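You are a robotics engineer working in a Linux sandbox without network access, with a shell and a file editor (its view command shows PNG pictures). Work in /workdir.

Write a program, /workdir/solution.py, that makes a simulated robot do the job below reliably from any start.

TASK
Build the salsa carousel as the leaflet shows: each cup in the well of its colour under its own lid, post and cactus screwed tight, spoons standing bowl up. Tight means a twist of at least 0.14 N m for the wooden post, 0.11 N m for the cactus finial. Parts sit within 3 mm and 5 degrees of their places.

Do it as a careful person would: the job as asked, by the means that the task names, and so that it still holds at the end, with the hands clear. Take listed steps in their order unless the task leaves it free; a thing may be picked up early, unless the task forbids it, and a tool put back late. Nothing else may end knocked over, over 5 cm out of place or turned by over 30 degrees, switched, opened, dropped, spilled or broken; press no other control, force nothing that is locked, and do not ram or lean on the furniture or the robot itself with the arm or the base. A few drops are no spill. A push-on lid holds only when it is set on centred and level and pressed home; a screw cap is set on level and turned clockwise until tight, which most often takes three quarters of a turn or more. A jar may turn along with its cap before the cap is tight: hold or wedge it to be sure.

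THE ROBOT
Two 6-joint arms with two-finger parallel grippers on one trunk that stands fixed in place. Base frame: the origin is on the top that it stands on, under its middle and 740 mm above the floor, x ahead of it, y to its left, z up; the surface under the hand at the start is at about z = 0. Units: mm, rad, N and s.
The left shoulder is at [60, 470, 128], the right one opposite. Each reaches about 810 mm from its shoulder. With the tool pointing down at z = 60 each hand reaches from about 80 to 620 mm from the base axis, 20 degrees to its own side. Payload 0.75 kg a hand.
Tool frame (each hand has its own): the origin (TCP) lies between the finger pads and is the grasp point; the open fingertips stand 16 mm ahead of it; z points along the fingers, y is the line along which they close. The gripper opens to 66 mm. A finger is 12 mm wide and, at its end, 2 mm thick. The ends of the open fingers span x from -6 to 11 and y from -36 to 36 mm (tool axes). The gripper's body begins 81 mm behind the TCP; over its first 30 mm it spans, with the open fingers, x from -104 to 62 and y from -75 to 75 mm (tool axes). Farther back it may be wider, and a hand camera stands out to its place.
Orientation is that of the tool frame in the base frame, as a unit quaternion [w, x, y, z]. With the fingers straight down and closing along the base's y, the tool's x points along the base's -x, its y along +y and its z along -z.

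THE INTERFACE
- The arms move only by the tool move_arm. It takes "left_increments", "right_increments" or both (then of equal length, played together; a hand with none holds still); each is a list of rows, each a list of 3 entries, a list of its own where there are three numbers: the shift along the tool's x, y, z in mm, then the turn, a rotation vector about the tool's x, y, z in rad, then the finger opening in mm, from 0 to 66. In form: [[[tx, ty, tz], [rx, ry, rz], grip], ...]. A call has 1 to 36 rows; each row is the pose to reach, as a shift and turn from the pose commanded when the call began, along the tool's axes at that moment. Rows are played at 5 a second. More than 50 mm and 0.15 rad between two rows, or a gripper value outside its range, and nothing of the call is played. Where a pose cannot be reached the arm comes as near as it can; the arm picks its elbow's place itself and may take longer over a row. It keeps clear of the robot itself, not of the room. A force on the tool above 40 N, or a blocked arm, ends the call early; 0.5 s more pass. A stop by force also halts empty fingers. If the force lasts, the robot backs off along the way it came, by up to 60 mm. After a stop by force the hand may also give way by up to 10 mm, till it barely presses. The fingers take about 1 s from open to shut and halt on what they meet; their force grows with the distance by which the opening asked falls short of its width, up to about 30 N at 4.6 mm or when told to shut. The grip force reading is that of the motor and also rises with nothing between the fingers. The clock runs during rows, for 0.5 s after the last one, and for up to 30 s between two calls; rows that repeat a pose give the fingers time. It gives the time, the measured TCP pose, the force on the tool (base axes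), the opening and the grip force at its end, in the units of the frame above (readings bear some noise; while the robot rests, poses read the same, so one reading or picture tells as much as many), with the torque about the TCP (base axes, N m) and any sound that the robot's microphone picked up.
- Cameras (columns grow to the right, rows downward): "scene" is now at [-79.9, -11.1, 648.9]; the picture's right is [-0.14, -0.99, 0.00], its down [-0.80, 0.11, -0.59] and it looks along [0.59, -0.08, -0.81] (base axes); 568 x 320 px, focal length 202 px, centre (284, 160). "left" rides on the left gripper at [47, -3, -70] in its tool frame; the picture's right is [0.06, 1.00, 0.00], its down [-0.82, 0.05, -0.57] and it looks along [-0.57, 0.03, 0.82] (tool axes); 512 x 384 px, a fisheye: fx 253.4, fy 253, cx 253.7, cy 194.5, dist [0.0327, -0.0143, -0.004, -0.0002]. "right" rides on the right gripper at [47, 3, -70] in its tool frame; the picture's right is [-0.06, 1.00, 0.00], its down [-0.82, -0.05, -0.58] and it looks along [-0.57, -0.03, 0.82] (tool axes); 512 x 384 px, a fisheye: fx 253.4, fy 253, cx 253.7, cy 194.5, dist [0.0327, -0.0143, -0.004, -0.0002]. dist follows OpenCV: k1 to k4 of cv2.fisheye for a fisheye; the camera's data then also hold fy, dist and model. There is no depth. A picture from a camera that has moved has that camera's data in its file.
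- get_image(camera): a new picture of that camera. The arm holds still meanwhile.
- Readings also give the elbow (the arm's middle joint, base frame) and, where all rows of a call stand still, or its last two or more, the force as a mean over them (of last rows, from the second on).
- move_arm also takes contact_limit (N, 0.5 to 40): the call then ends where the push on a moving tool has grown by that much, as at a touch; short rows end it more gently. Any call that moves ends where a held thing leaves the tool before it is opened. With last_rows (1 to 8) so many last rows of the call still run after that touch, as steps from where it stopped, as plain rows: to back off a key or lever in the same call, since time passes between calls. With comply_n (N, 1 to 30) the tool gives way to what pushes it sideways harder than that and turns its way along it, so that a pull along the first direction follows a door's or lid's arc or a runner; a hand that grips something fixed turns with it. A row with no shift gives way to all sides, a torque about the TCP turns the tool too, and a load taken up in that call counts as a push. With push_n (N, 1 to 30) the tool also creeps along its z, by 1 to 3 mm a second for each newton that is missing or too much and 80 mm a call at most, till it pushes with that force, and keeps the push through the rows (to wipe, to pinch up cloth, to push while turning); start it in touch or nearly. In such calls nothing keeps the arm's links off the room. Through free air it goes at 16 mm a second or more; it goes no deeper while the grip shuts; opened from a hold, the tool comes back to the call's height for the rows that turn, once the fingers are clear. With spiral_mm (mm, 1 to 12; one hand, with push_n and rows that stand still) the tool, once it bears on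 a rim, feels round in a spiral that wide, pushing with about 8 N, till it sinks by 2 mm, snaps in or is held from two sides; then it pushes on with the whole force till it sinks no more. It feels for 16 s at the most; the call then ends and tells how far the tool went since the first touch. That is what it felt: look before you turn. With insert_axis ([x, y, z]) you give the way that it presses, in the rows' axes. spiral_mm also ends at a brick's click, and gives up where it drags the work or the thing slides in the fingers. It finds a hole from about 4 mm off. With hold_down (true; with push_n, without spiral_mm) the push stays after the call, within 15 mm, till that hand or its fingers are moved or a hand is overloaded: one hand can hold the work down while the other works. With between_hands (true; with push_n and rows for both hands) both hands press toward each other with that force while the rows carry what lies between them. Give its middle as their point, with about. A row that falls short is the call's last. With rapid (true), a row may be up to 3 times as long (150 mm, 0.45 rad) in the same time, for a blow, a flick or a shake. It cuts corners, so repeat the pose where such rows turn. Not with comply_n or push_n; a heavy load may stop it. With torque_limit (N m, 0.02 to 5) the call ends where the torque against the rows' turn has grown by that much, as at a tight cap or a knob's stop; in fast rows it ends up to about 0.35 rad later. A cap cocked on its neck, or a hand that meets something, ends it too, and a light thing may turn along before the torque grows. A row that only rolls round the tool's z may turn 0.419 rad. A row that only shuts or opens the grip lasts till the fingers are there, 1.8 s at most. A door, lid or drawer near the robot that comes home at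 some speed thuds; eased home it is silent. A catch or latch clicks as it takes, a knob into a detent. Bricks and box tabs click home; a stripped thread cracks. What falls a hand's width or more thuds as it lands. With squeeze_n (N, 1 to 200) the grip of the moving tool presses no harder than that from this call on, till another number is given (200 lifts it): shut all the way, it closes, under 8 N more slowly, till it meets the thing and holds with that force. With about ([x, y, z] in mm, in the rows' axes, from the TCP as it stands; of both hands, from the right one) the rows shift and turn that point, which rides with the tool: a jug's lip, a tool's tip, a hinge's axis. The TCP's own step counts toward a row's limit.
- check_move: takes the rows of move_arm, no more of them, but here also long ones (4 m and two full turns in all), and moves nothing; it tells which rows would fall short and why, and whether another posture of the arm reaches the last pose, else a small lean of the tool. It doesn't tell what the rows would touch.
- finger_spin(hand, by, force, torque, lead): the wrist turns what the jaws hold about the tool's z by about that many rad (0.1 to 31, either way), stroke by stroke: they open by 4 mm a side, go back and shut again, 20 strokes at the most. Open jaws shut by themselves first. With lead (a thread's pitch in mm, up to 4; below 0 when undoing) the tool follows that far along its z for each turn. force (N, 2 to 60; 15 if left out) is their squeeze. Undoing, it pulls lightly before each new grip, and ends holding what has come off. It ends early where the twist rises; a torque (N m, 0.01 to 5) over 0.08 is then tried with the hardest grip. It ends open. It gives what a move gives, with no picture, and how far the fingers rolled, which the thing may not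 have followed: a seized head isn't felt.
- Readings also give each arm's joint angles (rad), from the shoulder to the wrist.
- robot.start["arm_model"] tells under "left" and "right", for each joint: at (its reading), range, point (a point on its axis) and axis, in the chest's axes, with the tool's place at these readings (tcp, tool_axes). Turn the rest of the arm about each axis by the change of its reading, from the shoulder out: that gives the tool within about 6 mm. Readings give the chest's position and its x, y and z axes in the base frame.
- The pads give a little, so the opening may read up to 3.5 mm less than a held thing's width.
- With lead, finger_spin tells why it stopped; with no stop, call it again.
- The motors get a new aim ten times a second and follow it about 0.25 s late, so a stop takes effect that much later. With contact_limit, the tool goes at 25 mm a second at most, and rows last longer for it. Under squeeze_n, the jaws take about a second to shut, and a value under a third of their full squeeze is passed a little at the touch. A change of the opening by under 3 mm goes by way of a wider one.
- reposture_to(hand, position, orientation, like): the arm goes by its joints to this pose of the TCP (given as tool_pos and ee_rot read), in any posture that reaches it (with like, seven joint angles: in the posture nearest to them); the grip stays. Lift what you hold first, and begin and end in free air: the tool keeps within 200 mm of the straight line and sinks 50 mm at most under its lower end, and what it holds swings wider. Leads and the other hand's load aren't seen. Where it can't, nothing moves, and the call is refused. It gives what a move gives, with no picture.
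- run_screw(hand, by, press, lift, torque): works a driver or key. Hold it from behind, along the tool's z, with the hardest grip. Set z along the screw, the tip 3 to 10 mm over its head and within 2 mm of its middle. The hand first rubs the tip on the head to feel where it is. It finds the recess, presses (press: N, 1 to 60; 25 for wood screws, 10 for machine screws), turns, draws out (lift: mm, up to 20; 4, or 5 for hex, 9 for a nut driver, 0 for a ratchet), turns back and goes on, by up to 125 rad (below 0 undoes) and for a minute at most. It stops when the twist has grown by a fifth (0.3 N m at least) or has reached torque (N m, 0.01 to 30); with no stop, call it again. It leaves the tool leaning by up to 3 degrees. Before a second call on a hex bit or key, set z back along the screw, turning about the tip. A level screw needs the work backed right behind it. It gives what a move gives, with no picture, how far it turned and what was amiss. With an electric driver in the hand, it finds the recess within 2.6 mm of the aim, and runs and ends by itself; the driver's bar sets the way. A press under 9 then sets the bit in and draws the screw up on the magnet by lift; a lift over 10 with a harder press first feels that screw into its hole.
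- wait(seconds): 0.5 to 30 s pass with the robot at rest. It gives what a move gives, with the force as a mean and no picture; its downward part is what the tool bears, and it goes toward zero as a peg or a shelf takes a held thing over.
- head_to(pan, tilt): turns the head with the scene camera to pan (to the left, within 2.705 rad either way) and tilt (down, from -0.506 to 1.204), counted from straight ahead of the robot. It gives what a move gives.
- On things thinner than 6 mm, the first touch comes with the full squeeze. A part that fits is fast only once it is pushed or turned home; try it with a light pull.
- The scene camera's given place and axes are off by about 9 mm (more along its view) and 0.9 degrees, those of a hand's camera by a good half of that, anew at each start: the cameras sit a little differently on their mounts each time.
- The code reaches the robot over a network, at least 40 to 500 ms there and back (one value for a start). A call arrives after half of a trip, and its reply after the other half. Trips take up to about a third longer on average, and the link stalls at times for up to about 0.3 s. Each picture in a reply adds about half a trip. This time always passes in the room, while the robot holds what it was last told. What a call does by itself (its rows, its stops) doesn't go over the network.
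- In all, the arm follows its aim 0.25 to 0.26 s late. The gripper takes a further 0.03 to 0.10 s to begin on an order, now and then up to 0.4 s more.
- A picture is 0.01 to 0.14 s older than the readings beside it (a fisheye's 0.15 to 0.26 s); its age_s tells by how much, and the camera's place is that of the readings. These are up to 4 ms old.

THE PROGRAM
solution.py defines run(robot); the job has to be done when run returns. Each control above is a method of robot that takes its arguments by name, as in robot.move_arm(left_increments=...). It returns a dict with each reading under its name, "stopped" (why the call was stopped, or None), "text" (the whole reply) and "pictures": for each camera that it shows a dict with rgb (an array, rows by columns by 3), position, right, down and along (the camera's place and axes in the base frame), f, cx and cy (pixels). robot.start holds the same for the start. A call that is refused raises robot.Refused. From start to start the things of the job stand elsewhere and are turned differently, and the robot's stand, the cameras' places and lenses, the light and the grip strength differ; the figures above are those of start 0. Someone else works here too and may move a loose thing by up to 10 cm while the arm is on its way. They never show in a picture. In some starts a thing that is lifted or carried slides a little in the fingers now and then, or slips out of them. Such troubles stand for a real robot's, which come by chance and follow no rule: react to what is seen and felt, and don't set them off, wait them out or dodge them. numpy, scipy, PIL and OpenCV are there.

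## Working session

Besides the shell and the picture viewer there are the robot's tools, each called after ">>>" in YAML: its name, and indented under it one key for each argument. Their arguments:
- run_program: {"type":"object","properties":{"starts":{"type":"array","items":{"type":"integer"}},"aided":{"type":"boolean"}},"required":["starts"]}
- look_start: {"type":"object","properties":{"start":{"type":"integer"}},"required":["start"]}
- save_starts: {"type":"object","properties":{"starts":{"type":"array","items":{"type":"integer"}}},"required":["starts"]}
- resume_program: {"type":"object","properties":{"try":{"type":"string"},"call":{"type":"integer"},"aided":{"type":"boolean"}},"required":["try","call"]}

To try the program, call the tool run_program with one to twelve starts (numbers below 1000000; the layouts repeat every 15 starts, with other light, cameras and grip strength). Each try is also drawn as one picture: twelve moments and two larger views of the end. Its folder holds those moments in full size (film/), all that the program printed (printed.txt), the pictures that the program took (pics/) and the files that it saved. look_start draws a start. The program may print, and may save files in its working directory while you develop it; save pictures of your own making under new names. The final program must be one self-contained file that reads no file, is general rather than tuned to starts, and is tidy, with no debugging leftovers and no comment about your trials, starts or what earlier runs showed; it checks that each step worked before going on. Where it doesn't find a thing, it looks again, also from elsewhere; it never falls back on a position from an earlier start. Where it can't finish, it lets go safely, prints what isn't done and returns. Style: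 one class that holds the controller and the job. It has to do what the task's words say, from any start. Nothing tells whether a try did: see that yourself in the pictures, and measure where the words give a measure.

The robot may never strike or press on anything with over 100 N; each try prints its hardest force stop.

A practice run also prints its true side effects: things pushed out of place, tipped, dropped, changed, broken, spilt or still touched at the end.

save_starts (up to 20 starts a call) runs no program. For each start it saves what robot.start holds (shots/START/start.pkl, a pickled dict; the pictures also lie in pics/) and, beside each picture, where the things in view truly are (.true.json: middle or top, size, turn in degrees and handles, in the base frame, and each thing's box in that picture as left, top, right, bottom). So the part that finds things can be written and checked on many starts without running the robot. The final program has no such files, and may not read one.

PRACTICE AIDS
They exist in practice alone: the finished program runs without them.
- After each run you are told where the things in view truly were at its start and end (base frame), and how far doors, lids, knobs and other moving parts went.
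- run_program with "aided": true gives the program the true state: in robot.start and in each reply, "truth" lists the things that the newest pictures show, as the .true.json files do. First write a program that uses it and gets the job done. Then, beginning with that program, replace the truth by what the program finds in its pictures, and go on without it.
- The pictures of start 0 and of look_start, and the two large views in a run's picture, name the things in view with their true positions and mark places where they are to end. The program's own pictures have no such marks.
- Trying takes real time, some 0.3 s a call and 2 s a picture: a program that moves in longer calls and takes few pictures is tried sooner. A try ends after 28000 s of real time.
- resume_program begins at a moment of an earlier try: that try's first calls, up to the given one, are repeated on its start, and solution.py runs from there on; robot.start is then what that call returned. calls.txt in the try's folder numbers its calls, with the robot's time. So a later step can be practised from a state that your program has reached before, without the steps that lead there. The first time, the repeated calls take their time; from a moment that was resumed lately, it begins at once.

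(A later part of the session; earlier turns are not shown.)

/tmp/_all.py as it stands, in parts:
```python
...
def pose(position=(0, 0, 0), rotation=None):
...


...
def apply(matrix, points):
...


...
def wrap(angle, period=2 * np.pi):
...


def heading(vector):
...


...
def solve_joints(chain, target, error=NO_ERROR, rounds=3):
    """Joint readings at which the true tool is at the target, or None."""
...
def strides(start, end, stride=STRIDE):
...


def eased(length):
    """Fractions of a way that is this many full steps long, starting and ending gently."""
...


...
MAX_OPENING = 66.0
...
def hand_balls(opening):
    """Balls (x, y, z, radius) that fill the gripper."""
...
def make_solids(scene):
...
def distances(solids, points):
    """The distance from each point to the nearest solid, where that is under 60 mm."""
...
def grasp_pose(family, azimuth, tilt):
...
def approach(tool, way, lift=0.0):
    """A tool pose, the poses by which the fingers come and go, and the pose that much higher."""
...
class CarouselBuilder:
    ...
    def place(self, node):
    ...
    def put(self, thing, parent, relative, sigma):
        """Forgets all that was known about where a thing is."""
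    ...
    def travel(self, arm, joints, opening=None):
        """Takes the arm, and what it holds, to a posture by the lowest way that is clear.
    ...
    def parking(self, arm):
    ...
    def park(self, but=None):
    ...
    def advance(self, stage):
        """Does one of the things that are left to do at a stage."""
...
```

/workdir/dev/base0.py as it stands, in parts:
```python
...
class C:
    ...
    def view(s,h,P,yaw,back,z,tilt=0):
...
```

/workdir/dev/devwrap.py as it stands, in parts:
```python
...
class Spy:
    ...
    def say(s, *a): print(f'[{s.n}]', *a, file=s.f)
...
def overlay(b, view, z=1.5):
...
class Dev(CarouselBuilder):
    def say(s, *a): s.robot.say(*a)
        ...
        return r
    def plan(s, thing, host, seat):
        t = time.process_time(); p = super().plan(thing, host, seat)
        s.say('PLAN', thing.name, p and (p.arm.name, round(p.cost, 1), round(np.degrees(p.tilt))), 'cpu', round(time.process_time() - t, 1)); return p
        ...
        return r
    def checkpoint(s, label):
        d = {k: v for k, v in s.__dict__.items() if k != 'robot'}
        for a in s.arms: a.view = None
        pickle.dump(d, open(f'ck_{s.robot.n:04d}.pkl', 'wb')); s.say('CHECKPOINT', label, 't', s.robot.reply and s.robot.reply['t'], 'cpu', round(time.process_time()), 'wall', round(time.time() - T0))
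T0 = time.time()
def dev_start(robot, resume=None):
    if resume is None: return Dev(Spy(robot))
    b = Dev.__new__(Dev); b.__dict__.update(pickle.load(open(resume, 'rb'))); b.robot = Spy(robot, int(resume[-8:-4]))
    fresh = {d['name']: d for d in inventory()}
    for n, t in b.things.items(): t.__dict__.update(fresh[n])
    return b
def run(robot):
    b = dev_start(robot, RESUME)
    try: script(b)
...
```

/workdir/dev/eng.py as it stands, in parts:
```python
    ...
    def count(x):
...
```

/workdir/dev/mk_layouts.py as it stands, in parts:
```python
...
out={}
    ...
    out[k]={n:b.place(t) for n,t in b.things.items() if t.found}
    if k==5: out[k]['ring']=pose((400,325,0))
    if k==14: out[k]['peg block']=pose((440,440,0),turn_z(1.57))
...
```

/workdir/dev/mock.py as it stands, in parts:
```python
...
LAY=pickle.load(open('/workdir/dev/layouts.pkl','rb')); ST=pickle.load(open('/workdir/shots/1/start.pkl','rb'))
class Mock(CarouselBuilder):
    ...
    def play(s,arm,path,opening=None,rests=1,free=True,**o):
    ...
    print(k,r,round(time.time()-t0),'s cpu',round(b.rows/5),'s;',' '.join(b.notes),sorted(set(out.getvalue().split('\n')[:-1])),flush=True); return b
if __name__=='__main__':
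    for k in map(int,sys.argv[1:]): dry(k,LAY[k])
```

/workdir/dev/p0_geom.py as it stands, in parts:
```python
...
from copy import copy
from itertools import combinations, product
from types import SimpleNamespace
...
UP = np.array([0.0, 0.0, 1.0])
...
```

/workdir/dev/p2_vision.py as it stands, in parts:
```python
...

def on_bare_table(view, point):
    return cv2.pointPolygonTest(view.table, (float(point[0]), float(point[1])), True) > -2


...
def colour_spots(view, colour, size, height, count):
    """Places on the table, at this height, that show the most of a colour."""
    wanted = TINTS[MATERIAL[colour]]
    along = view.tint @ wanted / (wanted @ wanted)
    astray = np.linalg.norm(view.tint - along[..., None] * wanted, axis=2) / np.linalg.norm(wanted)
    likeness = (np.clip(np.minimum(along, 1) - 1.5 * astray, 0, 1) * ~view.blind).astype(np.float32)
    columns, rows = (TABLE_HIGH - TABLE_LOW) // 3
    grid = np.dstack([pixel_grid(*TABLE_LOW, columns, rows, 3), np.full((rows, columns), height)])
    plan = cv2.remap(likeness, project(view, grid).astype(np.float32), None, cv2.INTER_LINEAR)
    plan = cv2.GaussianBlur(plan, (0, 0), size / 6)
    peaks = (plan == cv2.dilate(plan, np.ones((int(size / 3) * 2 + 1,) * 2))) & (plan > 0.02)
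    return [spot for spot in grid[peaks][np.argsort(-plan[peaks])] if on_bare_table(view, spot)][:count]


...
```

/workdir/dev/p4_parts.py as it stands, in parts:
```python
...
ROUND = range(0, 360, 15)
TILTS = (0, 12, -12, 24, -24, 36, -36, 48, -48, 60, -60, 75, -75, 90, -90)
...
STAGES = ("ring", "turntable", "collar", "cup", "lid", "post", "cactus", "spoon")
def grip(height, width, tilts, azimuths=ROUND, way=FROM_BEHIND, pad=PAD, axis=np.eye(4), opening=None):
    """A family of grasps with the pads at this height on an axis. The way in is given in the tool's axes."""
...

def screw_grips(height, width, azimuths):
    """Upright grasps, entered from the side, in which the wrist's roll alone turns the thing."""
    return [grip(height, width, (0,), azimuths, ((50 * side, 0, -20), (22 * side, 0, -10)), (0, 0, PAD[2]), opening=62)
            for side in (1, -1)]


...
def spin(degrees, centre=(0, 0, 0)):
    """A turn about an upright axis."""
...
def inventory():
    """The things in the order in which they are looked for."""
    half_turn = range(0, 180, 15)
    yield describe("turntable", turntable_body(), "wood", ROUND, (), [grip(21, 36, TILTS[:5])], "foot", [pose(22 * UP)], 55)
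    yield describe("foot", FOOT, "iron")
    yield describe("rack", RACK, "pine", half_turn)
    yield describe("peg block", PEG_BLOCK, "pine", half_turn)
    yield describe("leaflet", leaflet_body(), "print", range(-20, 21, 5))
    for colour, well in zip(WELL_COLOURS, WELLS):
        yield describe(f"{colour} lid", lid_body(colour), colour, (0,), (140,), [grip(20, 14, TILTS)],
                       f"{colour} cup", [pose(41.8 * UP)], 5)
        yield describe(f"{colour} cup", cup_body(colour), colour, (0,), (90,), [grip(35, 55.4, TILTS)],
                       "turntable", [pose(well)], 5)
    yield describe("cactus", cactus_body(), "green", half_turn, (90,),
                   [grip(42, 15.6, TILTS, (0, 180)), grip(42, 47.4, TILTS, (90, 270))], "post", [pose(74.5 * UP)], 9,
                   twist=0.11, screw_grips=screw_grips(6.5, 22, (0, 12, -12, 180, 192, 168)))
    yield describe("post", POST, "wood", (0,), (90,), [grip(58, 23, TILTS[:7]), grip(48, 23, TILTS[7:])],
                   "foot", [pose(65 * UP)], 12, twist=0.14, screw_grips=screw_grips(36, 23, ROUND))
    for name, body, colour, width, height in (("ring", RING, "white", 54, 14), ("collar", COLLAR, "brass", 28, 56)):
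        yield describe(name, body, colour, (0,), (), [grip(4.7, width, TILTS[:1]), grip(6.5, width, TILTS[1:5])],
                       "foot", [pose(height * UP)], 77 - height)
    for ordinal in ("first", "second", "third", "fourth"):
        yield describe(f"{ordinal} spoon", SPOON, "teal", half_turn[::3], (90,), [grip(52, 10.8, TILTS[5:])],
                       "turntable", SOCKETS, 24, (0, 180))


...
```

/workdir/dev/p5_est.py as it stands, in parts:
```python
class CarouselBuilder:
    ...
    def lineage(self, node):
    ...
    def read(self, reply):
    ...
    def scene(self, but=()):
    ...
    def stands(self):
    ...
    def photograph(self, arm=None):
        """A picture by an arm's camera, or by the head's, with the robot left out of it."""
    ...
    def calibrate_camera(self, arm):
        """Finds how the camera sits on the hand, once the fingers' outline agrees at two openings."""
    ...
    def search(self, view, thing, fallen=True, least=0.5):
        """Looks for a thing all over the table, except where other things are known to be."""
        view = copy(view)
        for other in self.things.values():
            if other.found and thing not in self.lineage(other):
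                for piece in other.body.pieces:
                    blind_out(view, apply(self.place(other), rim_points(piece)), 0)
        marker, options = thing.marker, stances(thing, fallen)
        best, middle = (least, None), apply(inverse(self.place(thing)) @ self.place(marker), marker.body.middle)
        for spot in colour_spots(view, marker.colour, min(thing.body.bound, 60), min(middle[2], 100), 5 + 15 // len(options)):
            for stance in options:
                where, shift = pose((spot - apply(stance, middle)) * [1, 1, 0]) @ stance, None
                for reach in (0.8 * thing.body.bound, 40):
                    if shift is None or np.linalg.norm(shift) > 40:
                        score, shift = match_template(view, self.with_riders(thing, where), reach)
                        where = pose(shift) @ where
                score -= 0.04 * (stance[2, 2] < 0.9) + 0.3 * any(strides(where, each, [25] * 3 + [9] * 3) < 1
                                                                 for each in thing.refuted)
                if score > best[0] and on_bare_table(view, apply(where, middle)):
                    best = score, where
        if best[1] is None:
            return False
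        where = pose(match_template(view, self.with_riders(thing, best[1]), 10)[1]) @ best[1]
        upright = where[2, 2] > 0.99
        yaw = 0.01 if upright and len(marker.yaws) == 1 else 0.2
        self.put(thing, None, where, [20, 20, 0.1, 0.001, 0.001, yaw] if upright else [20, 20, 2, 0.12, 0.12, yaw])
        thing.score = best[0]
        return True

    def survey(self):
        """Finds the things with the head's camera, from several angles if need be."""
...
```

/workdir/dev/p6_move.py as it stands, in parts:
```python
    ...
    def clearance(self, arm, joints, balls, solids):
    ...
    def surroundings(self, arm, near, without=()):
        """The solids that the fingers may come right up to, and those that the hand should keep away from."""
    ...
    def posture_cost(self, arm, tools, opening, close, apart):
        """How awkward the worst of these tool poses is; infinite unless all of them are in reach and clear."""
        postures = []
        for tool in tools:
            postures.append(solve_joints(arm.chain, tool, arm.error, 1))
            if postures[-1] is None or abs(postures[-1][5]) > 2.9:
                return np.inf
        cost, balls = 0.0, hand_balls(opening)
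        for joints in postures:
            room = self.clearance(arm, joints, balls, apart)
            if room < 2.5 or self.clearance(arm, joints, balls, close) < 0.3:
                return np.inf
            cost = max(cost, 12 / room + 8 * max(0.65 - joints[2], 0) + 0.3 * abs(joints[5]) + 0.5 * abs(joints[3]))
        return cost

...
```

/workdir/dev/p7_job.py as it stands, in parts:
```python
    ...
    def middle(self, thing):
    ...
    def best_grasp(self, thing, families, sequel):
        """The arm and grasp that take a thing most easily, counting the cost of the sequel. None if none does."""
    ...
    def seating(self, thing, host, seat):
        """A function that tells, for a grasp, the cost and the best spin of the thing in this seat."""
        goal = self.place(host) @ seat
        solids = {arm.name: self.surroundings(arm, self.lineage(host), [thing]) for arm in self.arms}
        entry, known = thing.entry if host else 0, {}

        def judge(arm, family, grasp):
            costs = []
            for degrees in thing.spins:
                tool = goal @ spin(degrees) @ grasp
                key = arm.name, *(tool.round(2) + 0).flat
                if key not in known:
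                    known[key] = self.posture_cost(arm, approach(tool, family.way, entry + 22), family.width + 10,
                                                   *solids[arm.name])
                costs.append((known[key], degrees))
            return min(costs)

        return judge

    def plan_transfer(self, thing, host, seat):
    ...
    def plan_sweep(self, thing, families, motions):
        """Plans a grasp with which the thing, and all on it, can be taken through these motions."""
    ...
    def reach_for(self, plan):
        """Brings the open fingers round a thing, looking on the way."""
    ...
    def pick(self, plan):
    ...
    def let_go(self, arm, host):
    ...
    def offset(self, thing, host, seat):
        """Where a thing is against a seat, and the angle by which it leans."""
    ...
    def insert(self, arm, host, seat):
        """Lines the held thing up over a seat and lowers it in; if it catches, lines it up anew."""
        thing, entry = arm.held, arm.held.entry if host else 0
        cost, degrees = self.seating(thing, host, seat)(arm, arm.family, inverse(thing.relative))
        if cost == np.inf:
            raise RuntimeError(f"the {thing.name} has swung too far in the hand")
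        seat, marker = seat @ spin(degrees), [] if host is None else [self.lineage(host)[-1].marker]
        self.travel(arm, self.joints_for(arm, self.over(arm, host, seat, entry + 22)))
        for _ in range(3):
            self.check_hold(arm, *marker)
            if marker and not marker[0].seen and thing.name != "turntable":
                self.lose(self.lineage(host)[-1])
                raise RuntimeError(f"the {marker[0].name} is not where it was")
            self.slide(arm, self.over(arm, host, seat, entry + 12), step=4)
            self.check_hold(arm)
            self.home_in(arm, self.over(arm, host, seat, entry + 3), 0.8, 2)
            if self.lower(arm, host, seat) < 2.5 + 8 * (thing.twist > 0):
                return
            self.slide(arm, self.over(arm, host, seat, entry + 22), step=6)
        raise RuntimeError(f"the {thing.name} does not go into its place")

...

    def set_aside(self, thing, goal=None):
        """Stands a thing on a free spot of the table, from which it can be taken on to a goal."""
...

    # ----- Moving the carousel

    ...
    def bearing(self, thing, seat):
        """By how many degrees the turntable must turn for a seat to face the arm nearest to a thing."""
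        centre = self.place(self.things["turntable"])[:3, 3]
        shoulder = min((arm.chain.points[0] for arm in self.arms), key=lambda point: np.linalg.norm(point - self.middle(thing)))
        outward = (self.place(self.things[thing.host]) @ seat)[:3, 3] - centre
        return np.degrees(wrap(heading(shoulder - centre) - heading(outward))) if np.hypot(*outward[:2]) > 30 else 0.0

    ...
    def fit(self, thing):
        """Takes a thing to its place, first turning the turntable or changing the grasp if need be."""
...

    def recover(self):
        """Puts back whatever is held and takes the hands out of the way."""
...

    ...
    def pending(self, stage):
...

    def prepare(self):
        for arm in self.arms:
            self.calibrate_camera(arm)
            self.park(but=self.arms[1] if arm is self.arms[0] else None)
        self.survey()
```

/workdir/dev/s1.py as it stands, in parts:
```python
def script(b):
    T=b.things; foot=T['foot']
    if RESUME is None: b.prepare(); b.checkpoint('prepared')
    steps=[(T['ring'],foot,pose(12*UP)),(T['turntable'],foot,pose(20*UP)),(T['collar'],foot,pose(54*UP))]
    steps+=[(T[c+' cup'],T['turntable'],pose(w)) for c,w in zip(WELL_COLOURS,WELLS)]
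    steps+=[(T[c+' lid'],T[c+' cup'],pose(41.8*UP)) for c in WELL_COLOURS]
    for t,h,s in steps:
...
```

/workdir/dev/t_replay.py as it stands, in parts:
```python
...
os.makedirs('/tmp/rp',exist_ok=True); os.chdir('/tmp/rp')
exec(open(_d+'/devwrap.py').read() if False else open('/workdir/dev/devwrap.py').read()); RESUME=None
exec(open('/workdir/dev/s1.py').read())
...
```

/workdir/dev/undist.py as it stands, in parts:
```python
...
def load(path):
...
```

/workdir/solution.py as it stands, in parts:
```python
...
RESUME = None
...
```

View /tmp/s17.png

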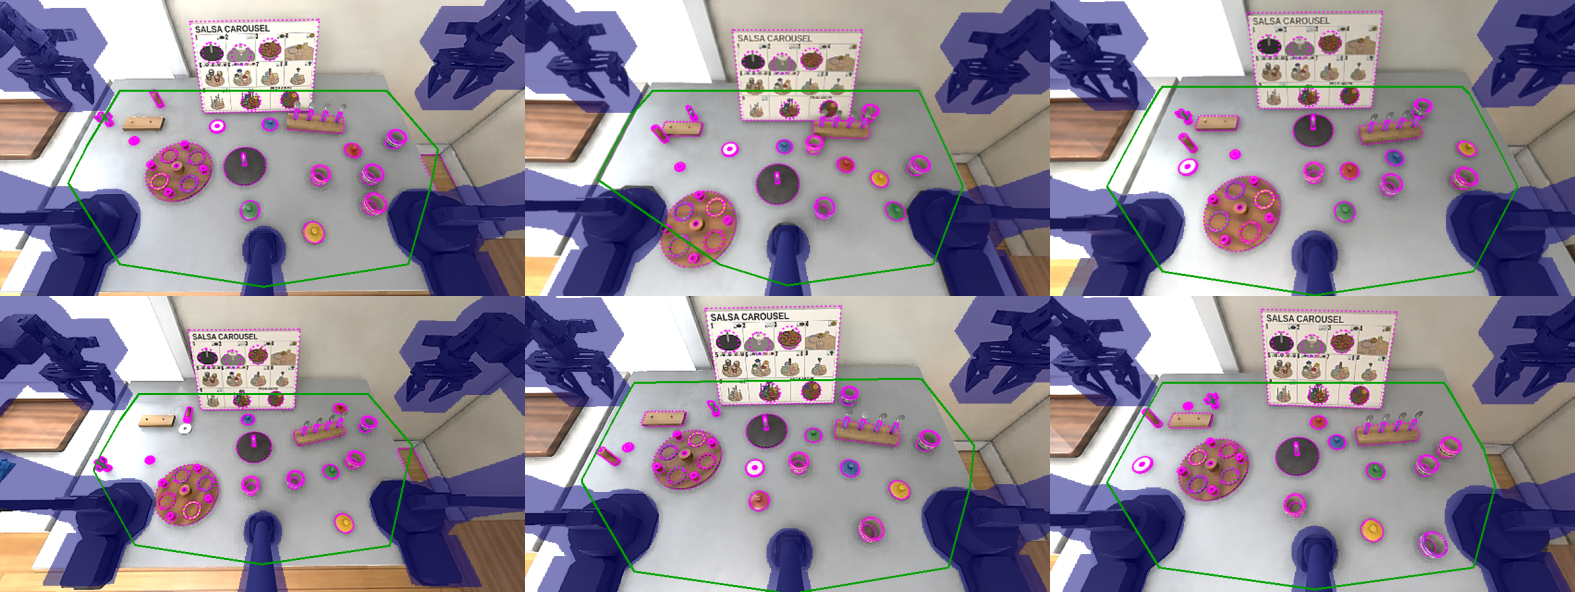

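```bash
cd /workdir/dev; python3 - <<'E'
import re
def sub(f,a,b,n=1):
    s=open(f).read(); assert s.count(a)>=1,(f,a); open(f,'w').write(s.replace(a,b) if n==0 else s.replace(a,b,n))
sub('p2_vision.py','''def on_bare_table(view, point):
    return cv2.pointPolygonTest(view.table, (float(point[0]), float(point[1])), True) > -2
''','''def off_table(view, point):
    """How far a point lies outside the table, as the picture shows it."""
    return max(-cv2.pointPolygonTest(view.table, (float(point[0]), float(point[1])), True), 0)
''')
sub('p2_vision.py','if on_bare_table(view, spot)]','if off_table(view, spot) < 20]')
sub('p5_est.py','''                score -= 0.04 * (stance[2, 2] < 0.9) + 0.3 * any(strides(where, each, [25] * 3 + [9] * 3) < 1
                                                                 for each in thing.refuted)
                if score > best[0] and on_bare_table(view, apply(where, middle)):
''','''                refuted = any(np.linalg.norm((where - each)[:3, 3]) < 25 for each in thing.refuted)
                score -= 0.04 * (stance[2, 2] < 0.9) + 0.3 * refuted + 0.07 * np.sqrt(off_table(view, apply(where, middle)))
                if score > best[0]:
''')
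sub('p7_job.py','''    def prepare(self):
        for arm in self.arms:
            self.calibrate_camera(arm)
            self.park(but=self.arms[1] if arm is self.arms[0] else None)
        self.survey()
''','''    def prepare(self):
        for arm in self.arms:
            self.calibrate_camera(arm)
            self.travel(arm, self.parking(arm), MAX_OPENING)
        self.survey()
''')
sub('mk_layouts.py',"    if k==5:","""    if k==0: out[k]['post']=pose((474,177,0)); out[k]['collar']=pose((330,482,0))
    if k==14:
        for f in glob.glob('/workdir/shots/14/**/*scene*.true.json',recursive=True):
            j=json.load(open(f)); j=j['things'] if isinstance(j,dict) else j
            for t in j:
                if t['name']=='red cup lid': out[k]['red lid']=pose((*t['centre'][:2],0))
        out[k].setdefault('red lid',pose((520,-300,0)))
    if k==5:""")
E
python3 mk_layouts.py; (python3 mock.py 0 1 2 3 4 5 6 > /tmp/m1.txt 2>&1 &) ; timeout 500 python3 mock.py 7 8 9 10 11 12 13 14; cat /tmp/m1.txt
```

```text
< truncated: earlier output is in /tmp/bash_jobs.1000/f4b294ab5ffa/stdout >
,286 foot:268,41 rack:426,-127 peg block:438,450 leaflet:510,62 cactus:380,223L post:474,177 ring:391,267 collar:330,482 []
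2 turntable:243,279 foot:260,63 rack:431,-191 peg block:438,455 leaflet:497,25 cactus:442,587 post:537,417 ring:425,174 collar:361,468 []
3 turntable:59,257 foot:194,33 rack:407,-197 peg block:414,401 leaflet:460,-30 cactus:471,370 post:366,453 ring:324,207 collar:253,367 []
4 turntable:119,203 foot:406,2 rack:386,-260 peg block:437,345 leaflet:507,-6 cactus:448,454 post:330,404 ring:261,400 collar:306,258 []
5 turntable:126,260 foot:313,35 rack:371,-231 peg block:441,457 leaflet:512,68 cactus:217,573 post:438,327L collar:252,429 ring:400,325 ['ring']
6 turntable:281,323 foot:388,77 rack:367,-258 peg block:440,443 leaflet:509,44 cactus:465,263 post:268,550 ring:243,106 collar:323,531 []
7 turntable:242,314 foot:286,53 rack:361,-246 peg block:430,440 leaflet:496,-40 cactus:503,371 post:417,556 ring:254,545 collar:504,475 []
8 turntable:223,201 foot:288,-20 rack:409,-285 peg block:442,351 leaflet:518,-9 cactus:471,147 post:492,376 ring:443,71 collar:241,422 []
9 turntable:112,275 foot:289,-11 rack:395,-307 peg block:438,354 leaflet:496,-25 cactus:395,157 post:460,161 ring:557,293 collar:307,364 []
10 turntable:162,188 foot:277,-49 rack:407,-308 peg block:436,343 leaflet:512,-52 cactus:439,27 post:117,360 ring:453,-35 collar:391,477 []
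11 turntable:185,278 foot:379,73 rack:412,-172 peg block:445,452 leaflet:508,108 cactus:376,513 post:419,562 ring:559,392 collar:335,415 []
12 turntable:153,150 foot:273,-63 rack:391,-319 peg block:435,343 leaflet:496,33 cactus:492,424 post:217,363 ring:395,79 collar:347,465 []
13 turntable:263,423 foot:140,131 rack:367,-201 peg block:435,446 leaflet:494,56 cactus:388,571L post:534,435 ring:554,342 collar:392,588 []
14 turntable:264,298 foot:298,31 rack:427,-218 peg block:440,440 leaflet:497,55 cactus:484,416 post:333,528 ring:447,218 collar:190,467 []
7 FAILED 44 s cpu 372 s; riing:l0/2.4 tuble:l0/2.4 colar:l12/6.1 grcup:r0/2.5 blcup:r12/3.2 yecup:r24/4.2 recup:l0/2.4 grlid:r0/2.4 relid:r12/3.3 bllid:r12/5.1 yelid:r24/4.1 poost:l0/2.4 (post l0/3.3) catus:l0/2.6 (none) (none) (none) (none) (none) (none) (none) ['Setback: no screw grasp.']
8 OK 62 s cpu 550 s; riing:l0/2.6 tuble:l0/2.5 colar:l12/6.1 blcup:r0/2.7 grcup:r0/2.4 yecup:r0/2.7 recup:r12/3.3 bllid:r0/2.5 grlid:r0/2.6 yelid:r0/2.4 relid:r12/3.2 poost:l12/3.3 (post r0/3.3) catus:l12/3.3 (cact r0/4.1) fioon:r36/5.8 seoon:r36/5.9 thoon:r36/6.2 CRANK153 (turn l36/6.5) fooon:r36/5.3 []
9 OK 92 s cpu 622 s; riing:l0/2.5 tuble:l0/2.5 colar:l12/6.2 recup:r0/3.1 yecup:r0/2.4 grcup:r0/3.1 blcup:r12/3.4 relid:r0/3.2 yelid:r0/2.4 grlid:r12/4.4 bllid:r12/3.3 poost:l12/3.3 (post r0/3.3) catus:l12/3.4 (cact r0/3.3) fioon:r36/5.6 seoon:r36/5.7 thoon:r36/6.0 CRANK168 (turn l12/5.4) CRANK168 (turn l12/5.9) CRANK168 (turn l24/6.6) CRANK168 (turn l12/7.2) CRANK168 (turn l36/8.1) fooon:r36/6.2 ['Setback: a pose is beyond the left arm.']
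10 OK 87 s cpu 620 s; riing:r12/3.3 tuble:l12/3.3 colar:l12/6.2 grcup:r0/2.4 recup:r0/2.7 blcup:r0/2.5 yecup:r0/2.4 grlid:r0/2.5 relid:r0/2.4 bllid:l0/2.7 yelid:r0/2.4 poost:l12/3.9 (post r0/3.3) catus:l24/4.3 (cact r0/3.3) fioon:r36/5.8 seoon:r36/5.8 thoon:r36/6.3 CRANK168 (turn l12/5.4) CRANK168 (turn l12/5.8) CRANK168 (turn l12/7.0) CRANK168 (turn l12/7.2) CRANK168 (turn l36/7.8) fooon:r36/6.1 ['Setback: a pose is beyond the left arm.']
11 FAILED 46 s cpu 381 s; riing:l0/2.9 tuble:l0/2.4 colar:l12/6.2 recup:r12/3.2 grcup:r24/4.9 yecup:l12/3.3 blcup:l36/5.0 relid:l0/3.9 grlid:r24/4.1 yelid:r24/4.3 bllid:l0/2.6 poost:l0/2.4 (post l0/3.3) catus:l12/3.4 (none) (none) (none) (none) (none) (none) (none) ['Setback: no screw grasp.']
12 OK 57 s cpu 524 s; riing:l12/3.3 tuble:l12/3.3 colar:l12/6.2 recup:r0/2.6 yecup:r0/2.5 grcup:r0/2.5 blcup:r0/2.4 relid:r0/2.5 yelid:r0/2.4 grlid:r0/2.4 bllid:r0/2.5 poost:l12/3.3 (post r0/3.3) catus:l24/4.7 (cact r0/3.3) fioon:r36/5.8 seoon:r36/5.8 thoon:r36/5.9 fooon:r36/7.1 []
Still running in the background as job /tmp/bash_jobs.1000/f4b294ab5ffa (pid 3637).
```

```bash
sleep 100; cat /tmp/bash_jobs.1000/f4b294ab5ffa/stdout | tail -n +21 | cut -c1-700; cat /tmp/m1.txt | cut -c1-700
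```

```text
13 FAILED 103 s cpu 950 s; CRANK-80 (turn l0/2.7) CRANK-80 (turn l0/2.7) CRANK-80 (turn l0/2.7) CRANK-80 (turn l0/2.7) CRANK-80 (turn l0/2.7) CRANK-80 (turn l0/2.7) CRANK-80 (turn l0/2.7) CRANK-80 (turn l0/3.3) CRANK-80 (turn l0/2.8) CRANK-80 (turn l0/3.1) CRANK-80 (turn l0/3.3) CRANK-80 (turn l0/3.3) CRANK-80 (turn l0/2.8) CRANK-80 (turn l0/3.1) CRANK-80 (turn l0/2.9) CRANK-80 (turn l0/2.9) CRANK-80 (turn l0/2.9) CRANK-80 (turn l0/3.5) CRANK-80 (turn l0/3.0) CRANK-80 (turn l0/2.8) CRANK-80 (turn l0/3.4) CRANK-80 (turn l0/3.2) CRANK-80 (turn l0/2.9) CRANK-80 (turn l0/3.6) CRANK-80 (turn l0/3.5) CRANK-80 (turn l0/3.0) CRANK-80 (turn l0/3.1) CRANK-80 (turn l0/3.4) CRANK-80 (turn l0/3.0) CRANK-
0 FAILED 83 s cpu 591 s; riing:l0/2.6 tuble:l0/2.5 colar:l12/6.1 blcup:r0/2.5 yecup:l0/2.6 grcup:r0/2.6 recup:l0/2.4 bllid:r0/2.5 grlid:r12/3.3 yelid:r12/3.3 relid:r24/4.1 poost:l0/2.6 (post l0/3.3) catus:l90/12.2 (cact l0/3.3) fioon:r36/5.8 seoon:r36/5.0 thoon:r36/6.7 CRANK143 (turn l12/5.5) CRANK143 (turn l24/5.9) CRANK143 (turn l24/6.9) CRANK143 (turn l24/6.2) CRANK143 (turn l36/7.8) CRANK143 (turn l12/7.3) CRANK143 (turn l36/7.4) ['Setback: a pose is beyond the left arm.']
1 FAILED 90 s cpu 568 s; riing:l0/2.5 tuble:l0/2.5 colar:l12/6.1 recup:r0/2.7 yecup:l0/2.6 grcup:r24/4.3 blcup:r24/5.7 relid:r12/3.6 yelid:r12/3.2 grlid:r24/4.4 bllid:l12/4.7 poost:l0/2.4 (post l0/3.3) catus:l0/2.5 (cact l0/3.4) fioon:r36/5.7 seoon:r36/5.7 thoon:r36/6.3 CRANK169 (turn l36/6.5) CRANK169 (turn l36/7.2) CRANK169 (turn l24/6.7) CRANK169 (turn l24/7.1) CRANK169 (turn l24/7.0) CRANK169 (turn l36/7.9) CRANK169 (turn l36/7.5) ['Setback: a pose is beyond the left arm.']
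2 OK 67 s cpu 504 s; riing:l0/2.6 tuble:l0/2.4 colar:l12/6.1 blcup:r0/2.4 grcup:r0/2.4 yecup:r24/4.1 recup:r24/4.9 bllid:l12/4.2 yelid:l12/3.3 relid:r24/4.1 grlid:r0/2.4 poost:l0/2.5 (post l0/3.3) catus:l0/2.5 (cact l0/3.3) fioon:r36/5.8 seoon:r36/5.7 thoon:r36/6.4 fooon:l36/6.2 []
3 OK 60 s cpu 505 s; riing:l0/2.4 tuble:l0/2.4 colar:l12/6.1 recup:r0/2.7 yecup:r0/2.9 grcup:r0/2.5 blcup:r12/3.3 relid:r0/2.4 bllid:l0/2.6 yelid:r0/2.5 grlid:r0/2.4 poost:l0/2.4 (post l0/3.3) catus:l0/2.6 (cact l0/3.3) fioon:r36/5.8 seoon:r36/5.4 thoon:r36/7.0 fooon:l36/5.7 []
4 OK 76 s cpu 601 s; (foot r12/3.3) riing:l0/2.5 tuble:l0/2.4 colar:l12/6.2 recup:r0/2.4 grcup:r24/4.1 blcup:r36/5.8 yecup:r12/3.3 relid:r0/2.4 yelid:r12/3.3 grlid:l0/2.5 bllid:r36/5.9 poost:l12/3.3 (post l0/3.3) catus:l12/3.3 (cact l0/5.1) fioon:r36/5.7 seoon:r36/5.9 CRANK-122 (turn l48/7.7) CRANK-122 (turn l48/8.7) CRANK-122 (turn l48/8.1) CRANK-122 (turn l36/8.5) thoon:r36/6.3 fooon:r36/6.8 ['Setback: a pose is beyond the left arm.']
5 FAILED 56 s cpu 321 s; riing:l0/2.4 tuble:l0/2.4 colar:l12/6.1 blcup:r0/2.4 yecup:l0/2.5 recup:r12/3.3 grcup:l12/3.3 yelid:r0/2.5 relid:r12/3.2 grlid:r24/4.1 bllid:l12/3.8 ASIDE ASIDE ASIDE ASIDE ASIDE ASIDE ASIDE ['Setback: there is no way to take the post on.']
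0 FAILED 83 s cpu 591 s; riing:l0/2.6 tuble:l0/2.5 colar:l12/6.1 blcup:r0/2.5 yecup:l0/2.6 grcup:r0/2.6 recup:l0/2.4 bllid:r0/2.5 grlid:r12/3.3 yelid:r12/3.3 relid:r24/4.1 poost:l0/2.6 (post l0/3.3) catus:l90/12.2 (cact l0/3.3) fioon:r36/5.8 seoon:r36/5.0 thoon:r36/6.7 CRANK143 (turn l12/5.5) CRANK143 (turn l24/5.9) CRANK143 (turn l24/6.9) CRANK143 (turn l24/6.2) CRANK143 (turn l36/7.8) CRANK143 (turn l12/7.3) CRANK143 (turn l36/7.4) ['Setback: a pose is beyond the left arm.']
1 FAILED 90 s cpu 568 s; riing:l0/2.5 tuble:l0/2.5 colar:l12/6.1 recup:r0/2.7 yecup:l0/2.6 grcup:r24/4.3 blcup:r24/5.7 relid:r12/3.6 yelid:r12/3.2 grlid:r24/4.4 bllid:l12/4.7 poost:l0/2.4 (post l0/3.3) catus:l0/2.5 (cact l0/3.4) fioon:r36/5.7 seoon:r36/5.7 thoon:r36/6.3 CRANK169 (turn l36/6.5) CRANK169 (turn l36/7.2) CRANK169 (turn l24/6.7) CRANK169 (turn l24/7.1) CRANK169 (turn l24/7.0) CRANK169 (turn l36/7.9) CRANK169 (turn l36/7.5) ['Setback: a pose is beyond the left arm.']
2 OK 67 s cpu 504 s; riing:l0/2.6 tuble:l0/2.4 colar:l12/6.1 blcup:r0/2.4 grcup:r0/2.4 yecup:r24/4.1 recup:r24/4.9 bllid:l12/4.2 yelid:l12/3.3 relid:r24/4.1 grlid:r0/2.4 poost:l0/2.5 (post l0/3.3) catus:l0/2.5 (cact l0/3.3) fioon:r36/5.8 seoon:r36/5.7 thoon:r36/6.4 fooon:l36/6.2 []
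3 OK 60 s cpu 505 s; riing:l0/2.4 tuble:l0/2.4 colar:l12/6.1 recup:r0/2.7 yecup:r0/2.9 grcup:r0/2.5 blcup:r12/3.3 relid:r0/2.4 bllid:l0/2.6 yelid:r0/2.5 grlid:r0/2.4 poost:l0/2.4 (post l0/3.3) catus:l0/2.6 (cact l0/3.3) fioon:r36/5.8 seoon:r36/5.4 thoon:r36/7.0 fooon:l36/5.7 []
4 OK 76 s cpu 601 s; (foot r12/3.3) riing:l0/2.5 tuble:l0/2.4 colar:l12/6.2 recup:r0/2.4 grcup:r24/4.1 blcup:r36/5.8 yecup:r12/3.3 relid:r0/2.4 yelid:r12/3.3 grlid:l0/2.5 bllid:r36/5.9 poost:l12/3.3 (post l0/3.3) catus:l12/3.3 (cact l0/5.1) fioon:r36/5.7 seoon:r36/5.9 CRANK-122 (turn l48/7.7) CRANK-122 (turn l48/8.7) CRANK-122 (turn l48/8.1) CRANK-122 (turn l36/8.5) thoon:r36/6.3 fooon:r36/6.8 ['Setback: a pose is beyond the left arm.']
5 FAILED 56 s cpu 321 s; riing:l0/2.4 tuble:l0/2.4 colar:l12/6.1 blcup:r0/2.4 yecup:l0/2.5 recup:r12/3.3 grcup:l12/3.3 yelid:r0/2.5 relid:r12/3.2 grlid:r24/4.1 bllid:l12/3.8 ASIDE ASIDE ASIDE ASIDE ASIDE ASIDE ASIDE ['Setback: there is no way to take the post on.']
6 OK 90 s cpu 646 s; riing:l0/2.4 tuble:l0/2.4 colar:l12/6.2 recup:r12/3.2 grcup:r24/4.2 yecup:l12/3.3 CRANK179 (turn l0/3.0) blcup:r24/4.1 grlid:r12/3.5 bllid:r24/4.1 relid:l12/3.3 CRANK169 (turn l24/5.2) yelid:r24/4.9 poost:l0/2.5 (post l0/3.3) catus:l12/3.4 (cact l0/3.3) fioon:r36/5.2 seoon:r36/6.1 CRANK114 (turn l24/6.8) CRANK114 (turn l24/6.9) CRANK114 (turn l36/7.3) CRANK114 (turn l24/6.9) CRANK114 (turn l24/7.1) CRANK114 (turn l36/9.5) (turn l36/8.1) thoon:r36/5.3 fooon:l48/7.0 ['Setback: a pose is beyond the left arm.']
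```

```bash
cd /workdir/dev; cat > ed.py <<'E'
def sub(f,a,b,n=1):
    s=open(f).read(); assert s.count(a)>=1,(f,a); open(f,'w').write(s.replace(a,b) if n==0 else s.replace(a,b,n))
E
python3 - <<'E'
from ed import sub
sub('p6_move.py','''            if postures[-1] is None or abs(postures[-1][5]) > 2.9:
''','''            if postures[-1] is None or abs(postures[-1][5]) > 2.9 or abs(postures[-1][5] - postures[-2:][0][5]) > 2:
''')
sub('p7_job.py','''        centre = self.place(self.things["turntable"])[:3, 3]
        shoulder''','''        if thing.host in ("foot", "post"):
            return 0.0
        centre = self.place(self.things["turntable"])[:3, 3]
        shoulder''')
sub('p7_job.py',"return np.degrees(wrap(heading(shoulder - centre) - heading(outward))) if np.hypot(*outward[:2]) > 30 else 0.0","return np.degrees(wrap(heading(shoulder - centre) - heading(outward)))")
E
cat > /tmp/d5.py <<'E'
import sys; sys.path.insert(0,'/workdir/dev')
from mock import *
b=Mock(LAY[5]); T=b.things
for n in T:
    t=T[n]
    if t.host and n not in('post','cactus') and t not in b.spoons: b.put(t,T[t.host],t.seats[0],np.zeros(6)); t.seat=t.seats[0]
p=T['post']; print(b.place(p))
arm=b.arms[0]; sol=b.surroundings(arm,[p]); f=p.grips[1]
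for tilt in f.tilts:
  for az in f.azimuths:
    w=b.place(p)@grasp_pose(f,az,tilt)
    if abs(w[2,1])<.1 and w[2,2]<0:
        js=[solve_joints(arm.chain,t) for t in approach(w,f.way,30)]
        print(tilt,az,w[:3,3],w[:3,2],b.posture_cost(arm,approach(w,f.way,30),f.opening,*sol),[None if j is None else (round(b.clearance(arm,j,hand_balls(f.opening),sol[0]),1),round(b.clearance(arm,j,hand_balls(f.opening),sol[1]),1),round(j[5],1)) for j in js])
E
python3 /tmp/d5.py
```

```text
[[ -0.04   0.07   1.   438.01]
 [  1.     0.     0.04 327.24]
 [  0.     1.    -0.07  11.49]
 [  0.     0.     0.     1.  ]]
48 270 [497.77 329.83  14.27] [-0.72 -0.03 -0.69] inf [None, None, None, None]
-48 90 [492.66 329.6   19.61] [-0.72 -0.03 -0.69] inf [None, None, None, None]
60 270 [496.2  329.76  16.62] [-0.56 -0.02 -0.83] inf [(np.float64(2.7), np.float64(-18.2), np.float64(0.3)), None, (np.float64(10.0), np.float64(-15.9), np.float64(0.3)), (np.float64(10.0), np.float64(-13.1), np.float64(0.3))]
-60 90 [490.08 329.49  20.78] [-0.56 -0.02 -0.83] inf [(np.float64(2.6), np.float64(-19.9), np.float64(-2.9)), None, (np.float64(10.0), np.float64(-19.3), np.float64(-2.8)), (np.float64(10.0), np.float64(-19.5), np.float64(-2.8))]
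75 270 [493.6  329.64  19.01] [-0.33 -0.01 -0.94] inf [(np.float64(3.5), np.float64(-15.1), np.float64(0.3)), (np.float64(10.0), np.float64(-18.9), np.float64(0.3)), (np.float64(10.0), np.float64(-17.9), np.float64(0.3)), (np.float64(10.0), np.float64(-18.7), np.float64(0.3))]
-75 90 [486.62 329.34  21.44] [-0.33 -0.01 -0.94] inf [(np.float64(3.4), np.float64(-18.4), np.float64(-2.8)), (np.float64(10.0), np.float64(-18.3), np.float64(-2.8)), (np.float64(10.0), np.float64(-19.4), np.float64(-2.8)), (np.float64(10.0), np.float64(-13.7), np.float64(-2.8))]
90 270 [490.48 329.5   20.64] [-0.07 -0.   -1.  ] inf [(np.float64(4.6), np.float64(-19.0), np.float64(0.3)), (np.float64(10.0), np.float64(-18.6), np.float64(0.3)), (np.float64(10.0), np.float64(-18.5), np.float64(0.3)), (np.float64(10.0), np.float64(-17.1), np.float64(0.3))]
-90 90 [483.1  329.18  21.19] [-0.07 -0.   -1.  ] inf [(np.float64(4.6), np.float64(1.5), np.float64(-2.8)), (np.float64(10.0), np.float64(10.0), np.float64(-2.8)), (np.float64(10.0), np.float64(10.0), np.float64(-2.8)), (np.float64(10.0), np.float64(10.0), np.float64(-2.8))]
```

```bash
cd /workdir/dev; python3 - <<'E'
from ed import sub
sub('p4_parts.py','''[grip(58, 23, TILTS[:7]), grip(48, 23, TILTS[7:])],
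                   "foot", [pose(65 * UP)], 12, twist=0.14, screw_grips=screw_grips(36, 23, ROUND))''',
'''[grip(58, 23, TILTS[:7]), *[grip(z, 23, TILTS[7:]) for z in (50, 34)]],
                   "foot", [pose(65 * UP)], 12, twist=0.14, screw_grips=screw_grips(36, 23))''')
sub('p4_parts.py','screw_grips(6.5, 22, (0, 12, -12, 180, 192, 168))','screw_grips(6.5, 22)')
sub('p4_parts.py','def screw_grips(height, width, azimuths):','def screw_grips(height, width):')
sub('p4_parts.py','grip(height, width, (0,), azimuths, ((50','grip(height, width, (0,), ROUND, ((50')
sub('p7_job.py','''        goal = self.place(host) @ seat
        solids = {arm.name: self.surroundings(arm, self.lineage(host), [thing])''','''        goals = {degrees: self.place(host) @ spin(degrees, seat[:3, 3]) @ seat for degrees in thing.spins}
        solids = {arm.name: self.surroundings(arm, self.lineage(host), [thing])''')
sub('p7_job.py','''            for degrees in thing.spins:
                tool = goal @ spin(degrees) @ grasp
''','''            for degrees, goal in goals.items():
                tool = goal @ grasp
''')
sub('p7_job.py','seat, marker = seat @ spin(degrees), []','seat, marker = spin(degrees, seat[:3, 3]) @ seat, []')
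s=open('p7_job.py').read()
a=s.index('    def set_aside('); b=s.index('    # ----- Moving the carousel')
s=s[:a]+'''    def free_spots(self, thing, for_both):
        """Roomy spots on the table: within easy reach of both arms, or else near the thing."""
        foot = self.place(self.things["foot"])
        solids = make_solids([*self.scene([thing]), *self.stands(), (self.things["turntable"].body, foot)])
        spots = np.array(list(product(range(140, 441, 20), range(-440, 441, 20), [8])), float)
        stretch = np.array([np.linalg.norm(spots - arm.chain.points[0], axis=1) for arm in self.arms])
        strain = abs(stretch - 380).max(0) / 24 if for_both else np.linalg.norm(spots - self.middle(thing), axis=1) / 80
        room = distances(solids, spots)
        merit = np.where(room > 38, np.minimum(room, thing.body.bound + 25) - strain, -np.inf)
        while merit.max() > -np.inf:
            spot = spots[merit.argmax()]
            merit[np.linalg.norm(spots - spot, axis=1) < 60] = -np.inf
            yield spot * [1, 1, 0]

    def set_aside(self, thing, goal=None):
        """Stands a thing on a free spot from which it can be taken on to a goal, or at least lays it on one."""
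        kept, where = (thing.parent, thing.relative), self.place(thing)
        seats = [pose(spot) for spot in islice(self.free_spots(thing, bool(goal)), 10)]
        if where[2, 2] < 0.9:
            seats += [pose(spot - self.middle(thing) * [1, 1, 0]) @ where for spot in islice(self.free_spots(thing, False), 5)]
        for seat in seats:
            plan = self.plan_transfer(thing, None, seat)
            if plan and goal and seat[2, 2] > 0.9:
                thing.parent, thing.relative = None, seat
                plan = self.plan_transfer(thing, *goal) and plan
                thing.parent, thing.relative = kept
            if plan:
                self.pick(plan)
                self.insert(plan.arm, None, seat)
                self.let_go(plan.arm, None)
                self.spot(plan.arm, thing)
                return
        raise RuntimeError(f"there is no way to take the {thing.name} on")

'''+s[b:]
a=s.index('    def recover(')
s=s[:a]+'''    def roll(self, arm, degrees, step, **options):
        """Rolls the wrist alone, clockwise as seen from above."""
        change = np.radians(degrees) * np.eye(6)[5] * np.sign(arm.chain.axes[5, 2])
        return self.play(arm, [arm.expected + part * change for part in eased(abs(degrees) / step)], **options)

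    def tighten(self, thing):
        """Turns a thing clockwise, half a turn a stroke, till it resists with more than its twist."""
        centre = self.place(thing)[:3, 3]
        plan = self.plan_sweep(thing, thing.screw_grips, [spin(-degrees, centre) for degrees in range(30, 181, 30)])
        if plan is None:
            raise RuntimeError(f"no grasp turns the {thing.name}")
        self.reach_for(plan)
        raise NotImplementedError

'''+s[a:]
open('p7_job.py','w').write(s)
sub('p0_geom.py','from itertools import combinations, product','from itertools import combinations, islice, product')
sub('p5_est.py','        thing.score = best[0]\n','')
# devwrap
s=open('devwrap.py').read()
a=s.index('    def plan(s'); b=s.index('    def checkpoint')
s=s[:a]+'''    def best_grasp(s, thing, families, sequel):
        t = time.process_time(); p = super().best_grasp(thing, families, sequel)
        s.say('PLAN', thing.name, p and (p.arm.name, round(p.cost, 1), round(np.degrees(np.arccos(min(1, -p.grasp[2, 2]))))), 'cpu', round(time.process_time() - t, 1)); return p
    def lower(s, arm, host, seat):
        r = super().lower(arm, host, seat); o = s.offset(arm.held, host, seat); s.say('LOWERED', arm.held.name, o[0], round(np.degrees(o[1]), 1)); return r
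    def sits(s, thing, seat):
        r = super().sits(thing, seat); o = s.offset(thing, s.things[thing.host], seat); s.say('SITS', thing.name, r, o[0], round(np.degrees(o[1]), 1)); return r
    def search(s, view, thing, *a, **k):
        r = super().search(view, thing, *a, **k); s.say('search', view.camera.name, thing.name, r, s.place(thing)[:3, 3], round(s.place(thing)[2, 2], 1))
        return r
    def survey(s):
        super().survey(); os.makedirs('ov', exist_ok=True); cv2.imwrite(f'ov/{s.robot.n:04d}.jpg', overlay(s, s.photograph())[..., ::-1])
    def persist(s, step, *a):
        def logged(*a):
            try: return step(*a)
            except (RuntimeError, s.robot.Refused) as e: s.say('SETBACK', e, ' < '.join(f.name for f in traceback.extract_tb(e.__traceback__)[::-1][:5])); raise
        return super().persist(logged, *a)
    def recover(s):
        try: return super().recover()
        except (RuntimeError, s.robot.Refused) as e: s.say('SETBACK in recover', e, ' < '.join(f.name for f in traceback.extract_tb(e.__traceback__)[::-1][:5])); raise
    def crank(s, d): s.say('CRANK', round(d)); return super().crank(d)
    def set_aside(s, t, g=None): s.say('ASIDE', t.name); return super().set_aside(t, g)
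'''+s[b:]
s=s.replace("""    for n, t in b.things.items(): t.__dict__.update(fresh[n])
""","""    for n, t in b.things.items():
        if t.seat is not None: t.seat = min(fresh[n]['seats'], key=lambda x: abs(x - t.seat).sum())
        t.__dict__.update(fresh[n])
""").replace("        for a in s.arms: a.view = None\n","        for a in s.arms: a.view = None\n")
open('devwrap.py','w').write(s)
open('s1.py','w').write('''def script(b):
    if RESUME is None: b.persist(b.prepare); b.checkpoint('prepared'); b.persist(b.tour); b.checkpoint('toured')
    for stage in STAGES[:5]:
        while b.pending(stage): b.persist(b.advance, stage); b.checkpoint(stage)
    t = b.things['post']; b.fit(t); b.checkpoint('post on')
''')
E
sed -i "s/f\"{n.replace(' ','')\[:2\]+n\[-3:\]}:{getattr(t,'score',0):.2f}\"/f\"{n.replace(' ','')[:2]+n[-3:]}\"/" t_survey.py
(python3 mock.py 0 5 > /tmp/m1.txt 2>&1 &) ; timeout 500 python3 mock.py 13 7 | cut -c1-700; sleep 20; cat /tmp/m1.txt | cut -c1-700
```

```text
13 FAILED 8 s cpu 0 s; riing:l0/6.5 riing:l0/7.5 riing:l0/8.2 riing:l0/10.4 riing:l0/7.6 riing:l0/12.4 riing:l0/6.6 ['Setback: the left arm finds no clear way.']
7 OK 58 s cpu 512 s; riing:l0/2.4 tuble:l0/2.4 colar:l12/6.1 grcup:r0/2.5 blcup:r12/3.2 yecup:r24/4.2 recup:l0/2.4 grlid:r0/2.4 relid:r12/3.3 bllid:r12/5.1 yelid:r24/4.1 poost:l0/2.4 (post l0/3.3) catus:l0/2.6 (cact l0/3.3) fioon:r36/5.8 seoon:r36/5.6 thoon:r36/6.4 fooon:l36/7.6 []
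0 FAILED 81 s cpu 592 s; riing:l0/2.6 tuble:l0/2.5 colar:l12/6.1 blcup:r0/2.5 yecup:l0/2.6 grcup:r0/2.6 recup:l0/2.4 bllid:r0/2.5 grlid:r12/3.3 yelid:r12/3.3 relid:r24/4.1 poost:l0/2.6 (post l0/3.3) catus:l90/12.2 (cact l0/3.3) fioon:r36/5.8 seoon:r36/5.0 thoon:r36/6.7 CRANK143 (turn l12/5.5) CRANK143 (turn l12/5.8) CRANK143 (turn l12/5.5) CRANK143 (turn l36/7.5) CRANK143 (turn l12/7.0) CRANK143 (turn l36/7.2) CRANK143 (turn l12/5.8) ['Setback: a pose is beyond the left arm.']
```

```bash
cd /workdir/dev; cat /tmp/m1.txt | tail -1 | cut -c1-700; cat > /tmp/d5.py <<'E'
import sys; sys.path.insert(0,'/workdir/dev')
from mock import *
def built(k,upto):
    b=Mock(LAY[k]); T=b.things
    for st in STAGES[:upto]:
        for t in b.pending(st): b.put(t,T[t.host],t.seats[0],np.zeros(6)); t.seat=t.seats[0]; t.tight=True
    return b
if __name__=='__main__':
    b=built(13,0)
    try: b.advance('ring')
    except Exception: print(traceback.format_exc()[-900:]); print(b.arms[0].relative,b.arms[0].joints)
    b=built(0,7)
    for d in (143,100,-100,-150):
        try: b.crank(d)
        except Exception: print(traceback.format_exc()[-900:]); print(b.arms[0].relative,b.arms[0].joints); b.recover()
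E
python3 /tmp/d5.py
```

```text
0 FAILED 81 s cpu 592 s; riing:l0/2.6 tuble:l0/2.5 colar:l12/6.1 blcup:r0/2.5 yecup:l0/2.6 grcup:r0/2.6 recup:l0/2.4 bllid:r0/2.5 grlid:r12/3.3 yelid:r12/3.3 relid:r24/4.1 poost:l0/2.6 (post l0/3.3) catus:l90/12.2 (cact l0/3.3) fioon:r36/5.8 seoon:r36/5.0 thoon:r36/6.7 CRANK143 (turn l12/5.5) CRANK143 (turn l12/5.8) CRANK143 (turn l12/5.5) CRANK143 (turn l36/7.5) CRANK143 (turn l12/7.0) CRANK143 (turn l36/7.2) CRANK143 (turn l12/5.8) ['Setback: a pose is beyond the left arm.']
~~~^^^^^^
  File "/workdir/dev/mock.py", line 27, in pick
    def pick(s,p): s.notes.append(f"{p.thing.name.replace(' ','')[:2]+p.thing.name[-3:]}:{p.arm.name[0]}{np.degrees(np.arccos(min(1,-p.grasp[2,2]))):.0f}/{p.cost:.1f}"); super().pick(p)
                                                                                                                                                                          ~~~~~~~~~~~~^^^
  File "/tmp/_all.py", line 1372, in pick
    self.reach_for(plan)
    ~~~~~~~~~~~~~~^^^^^^
  File "/tmp/_all.py", line 1350, in reach_for
    self.travel(arm, self.joints_for(arm, planned @ pose(way[0])), plan.family.opening)
    ~~~~~~~~~~~^^^^^^^^^^^^^^^^^^^^^^^^^^^^^^^^^^^^^^^^^^^^^^^^^^^^^^^^^^^^^^^^^^^^^^^^
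  File "/tmp/_all.py", line 1175, in travel
    raise RuntimeError(f"the {arm.name} arm finds no clear way")
RuntimeError: the left arm finds no clear way

[[ -1.    0.   -0.  330. ]
 [  0.    1.   -0.  469.9]
 [ -0.    0.   -1.  250. ]
 [  0.    0.    0.    1. ]] [ 0.   -0.29  1.81 -0.    1.63 -0.  ]
```

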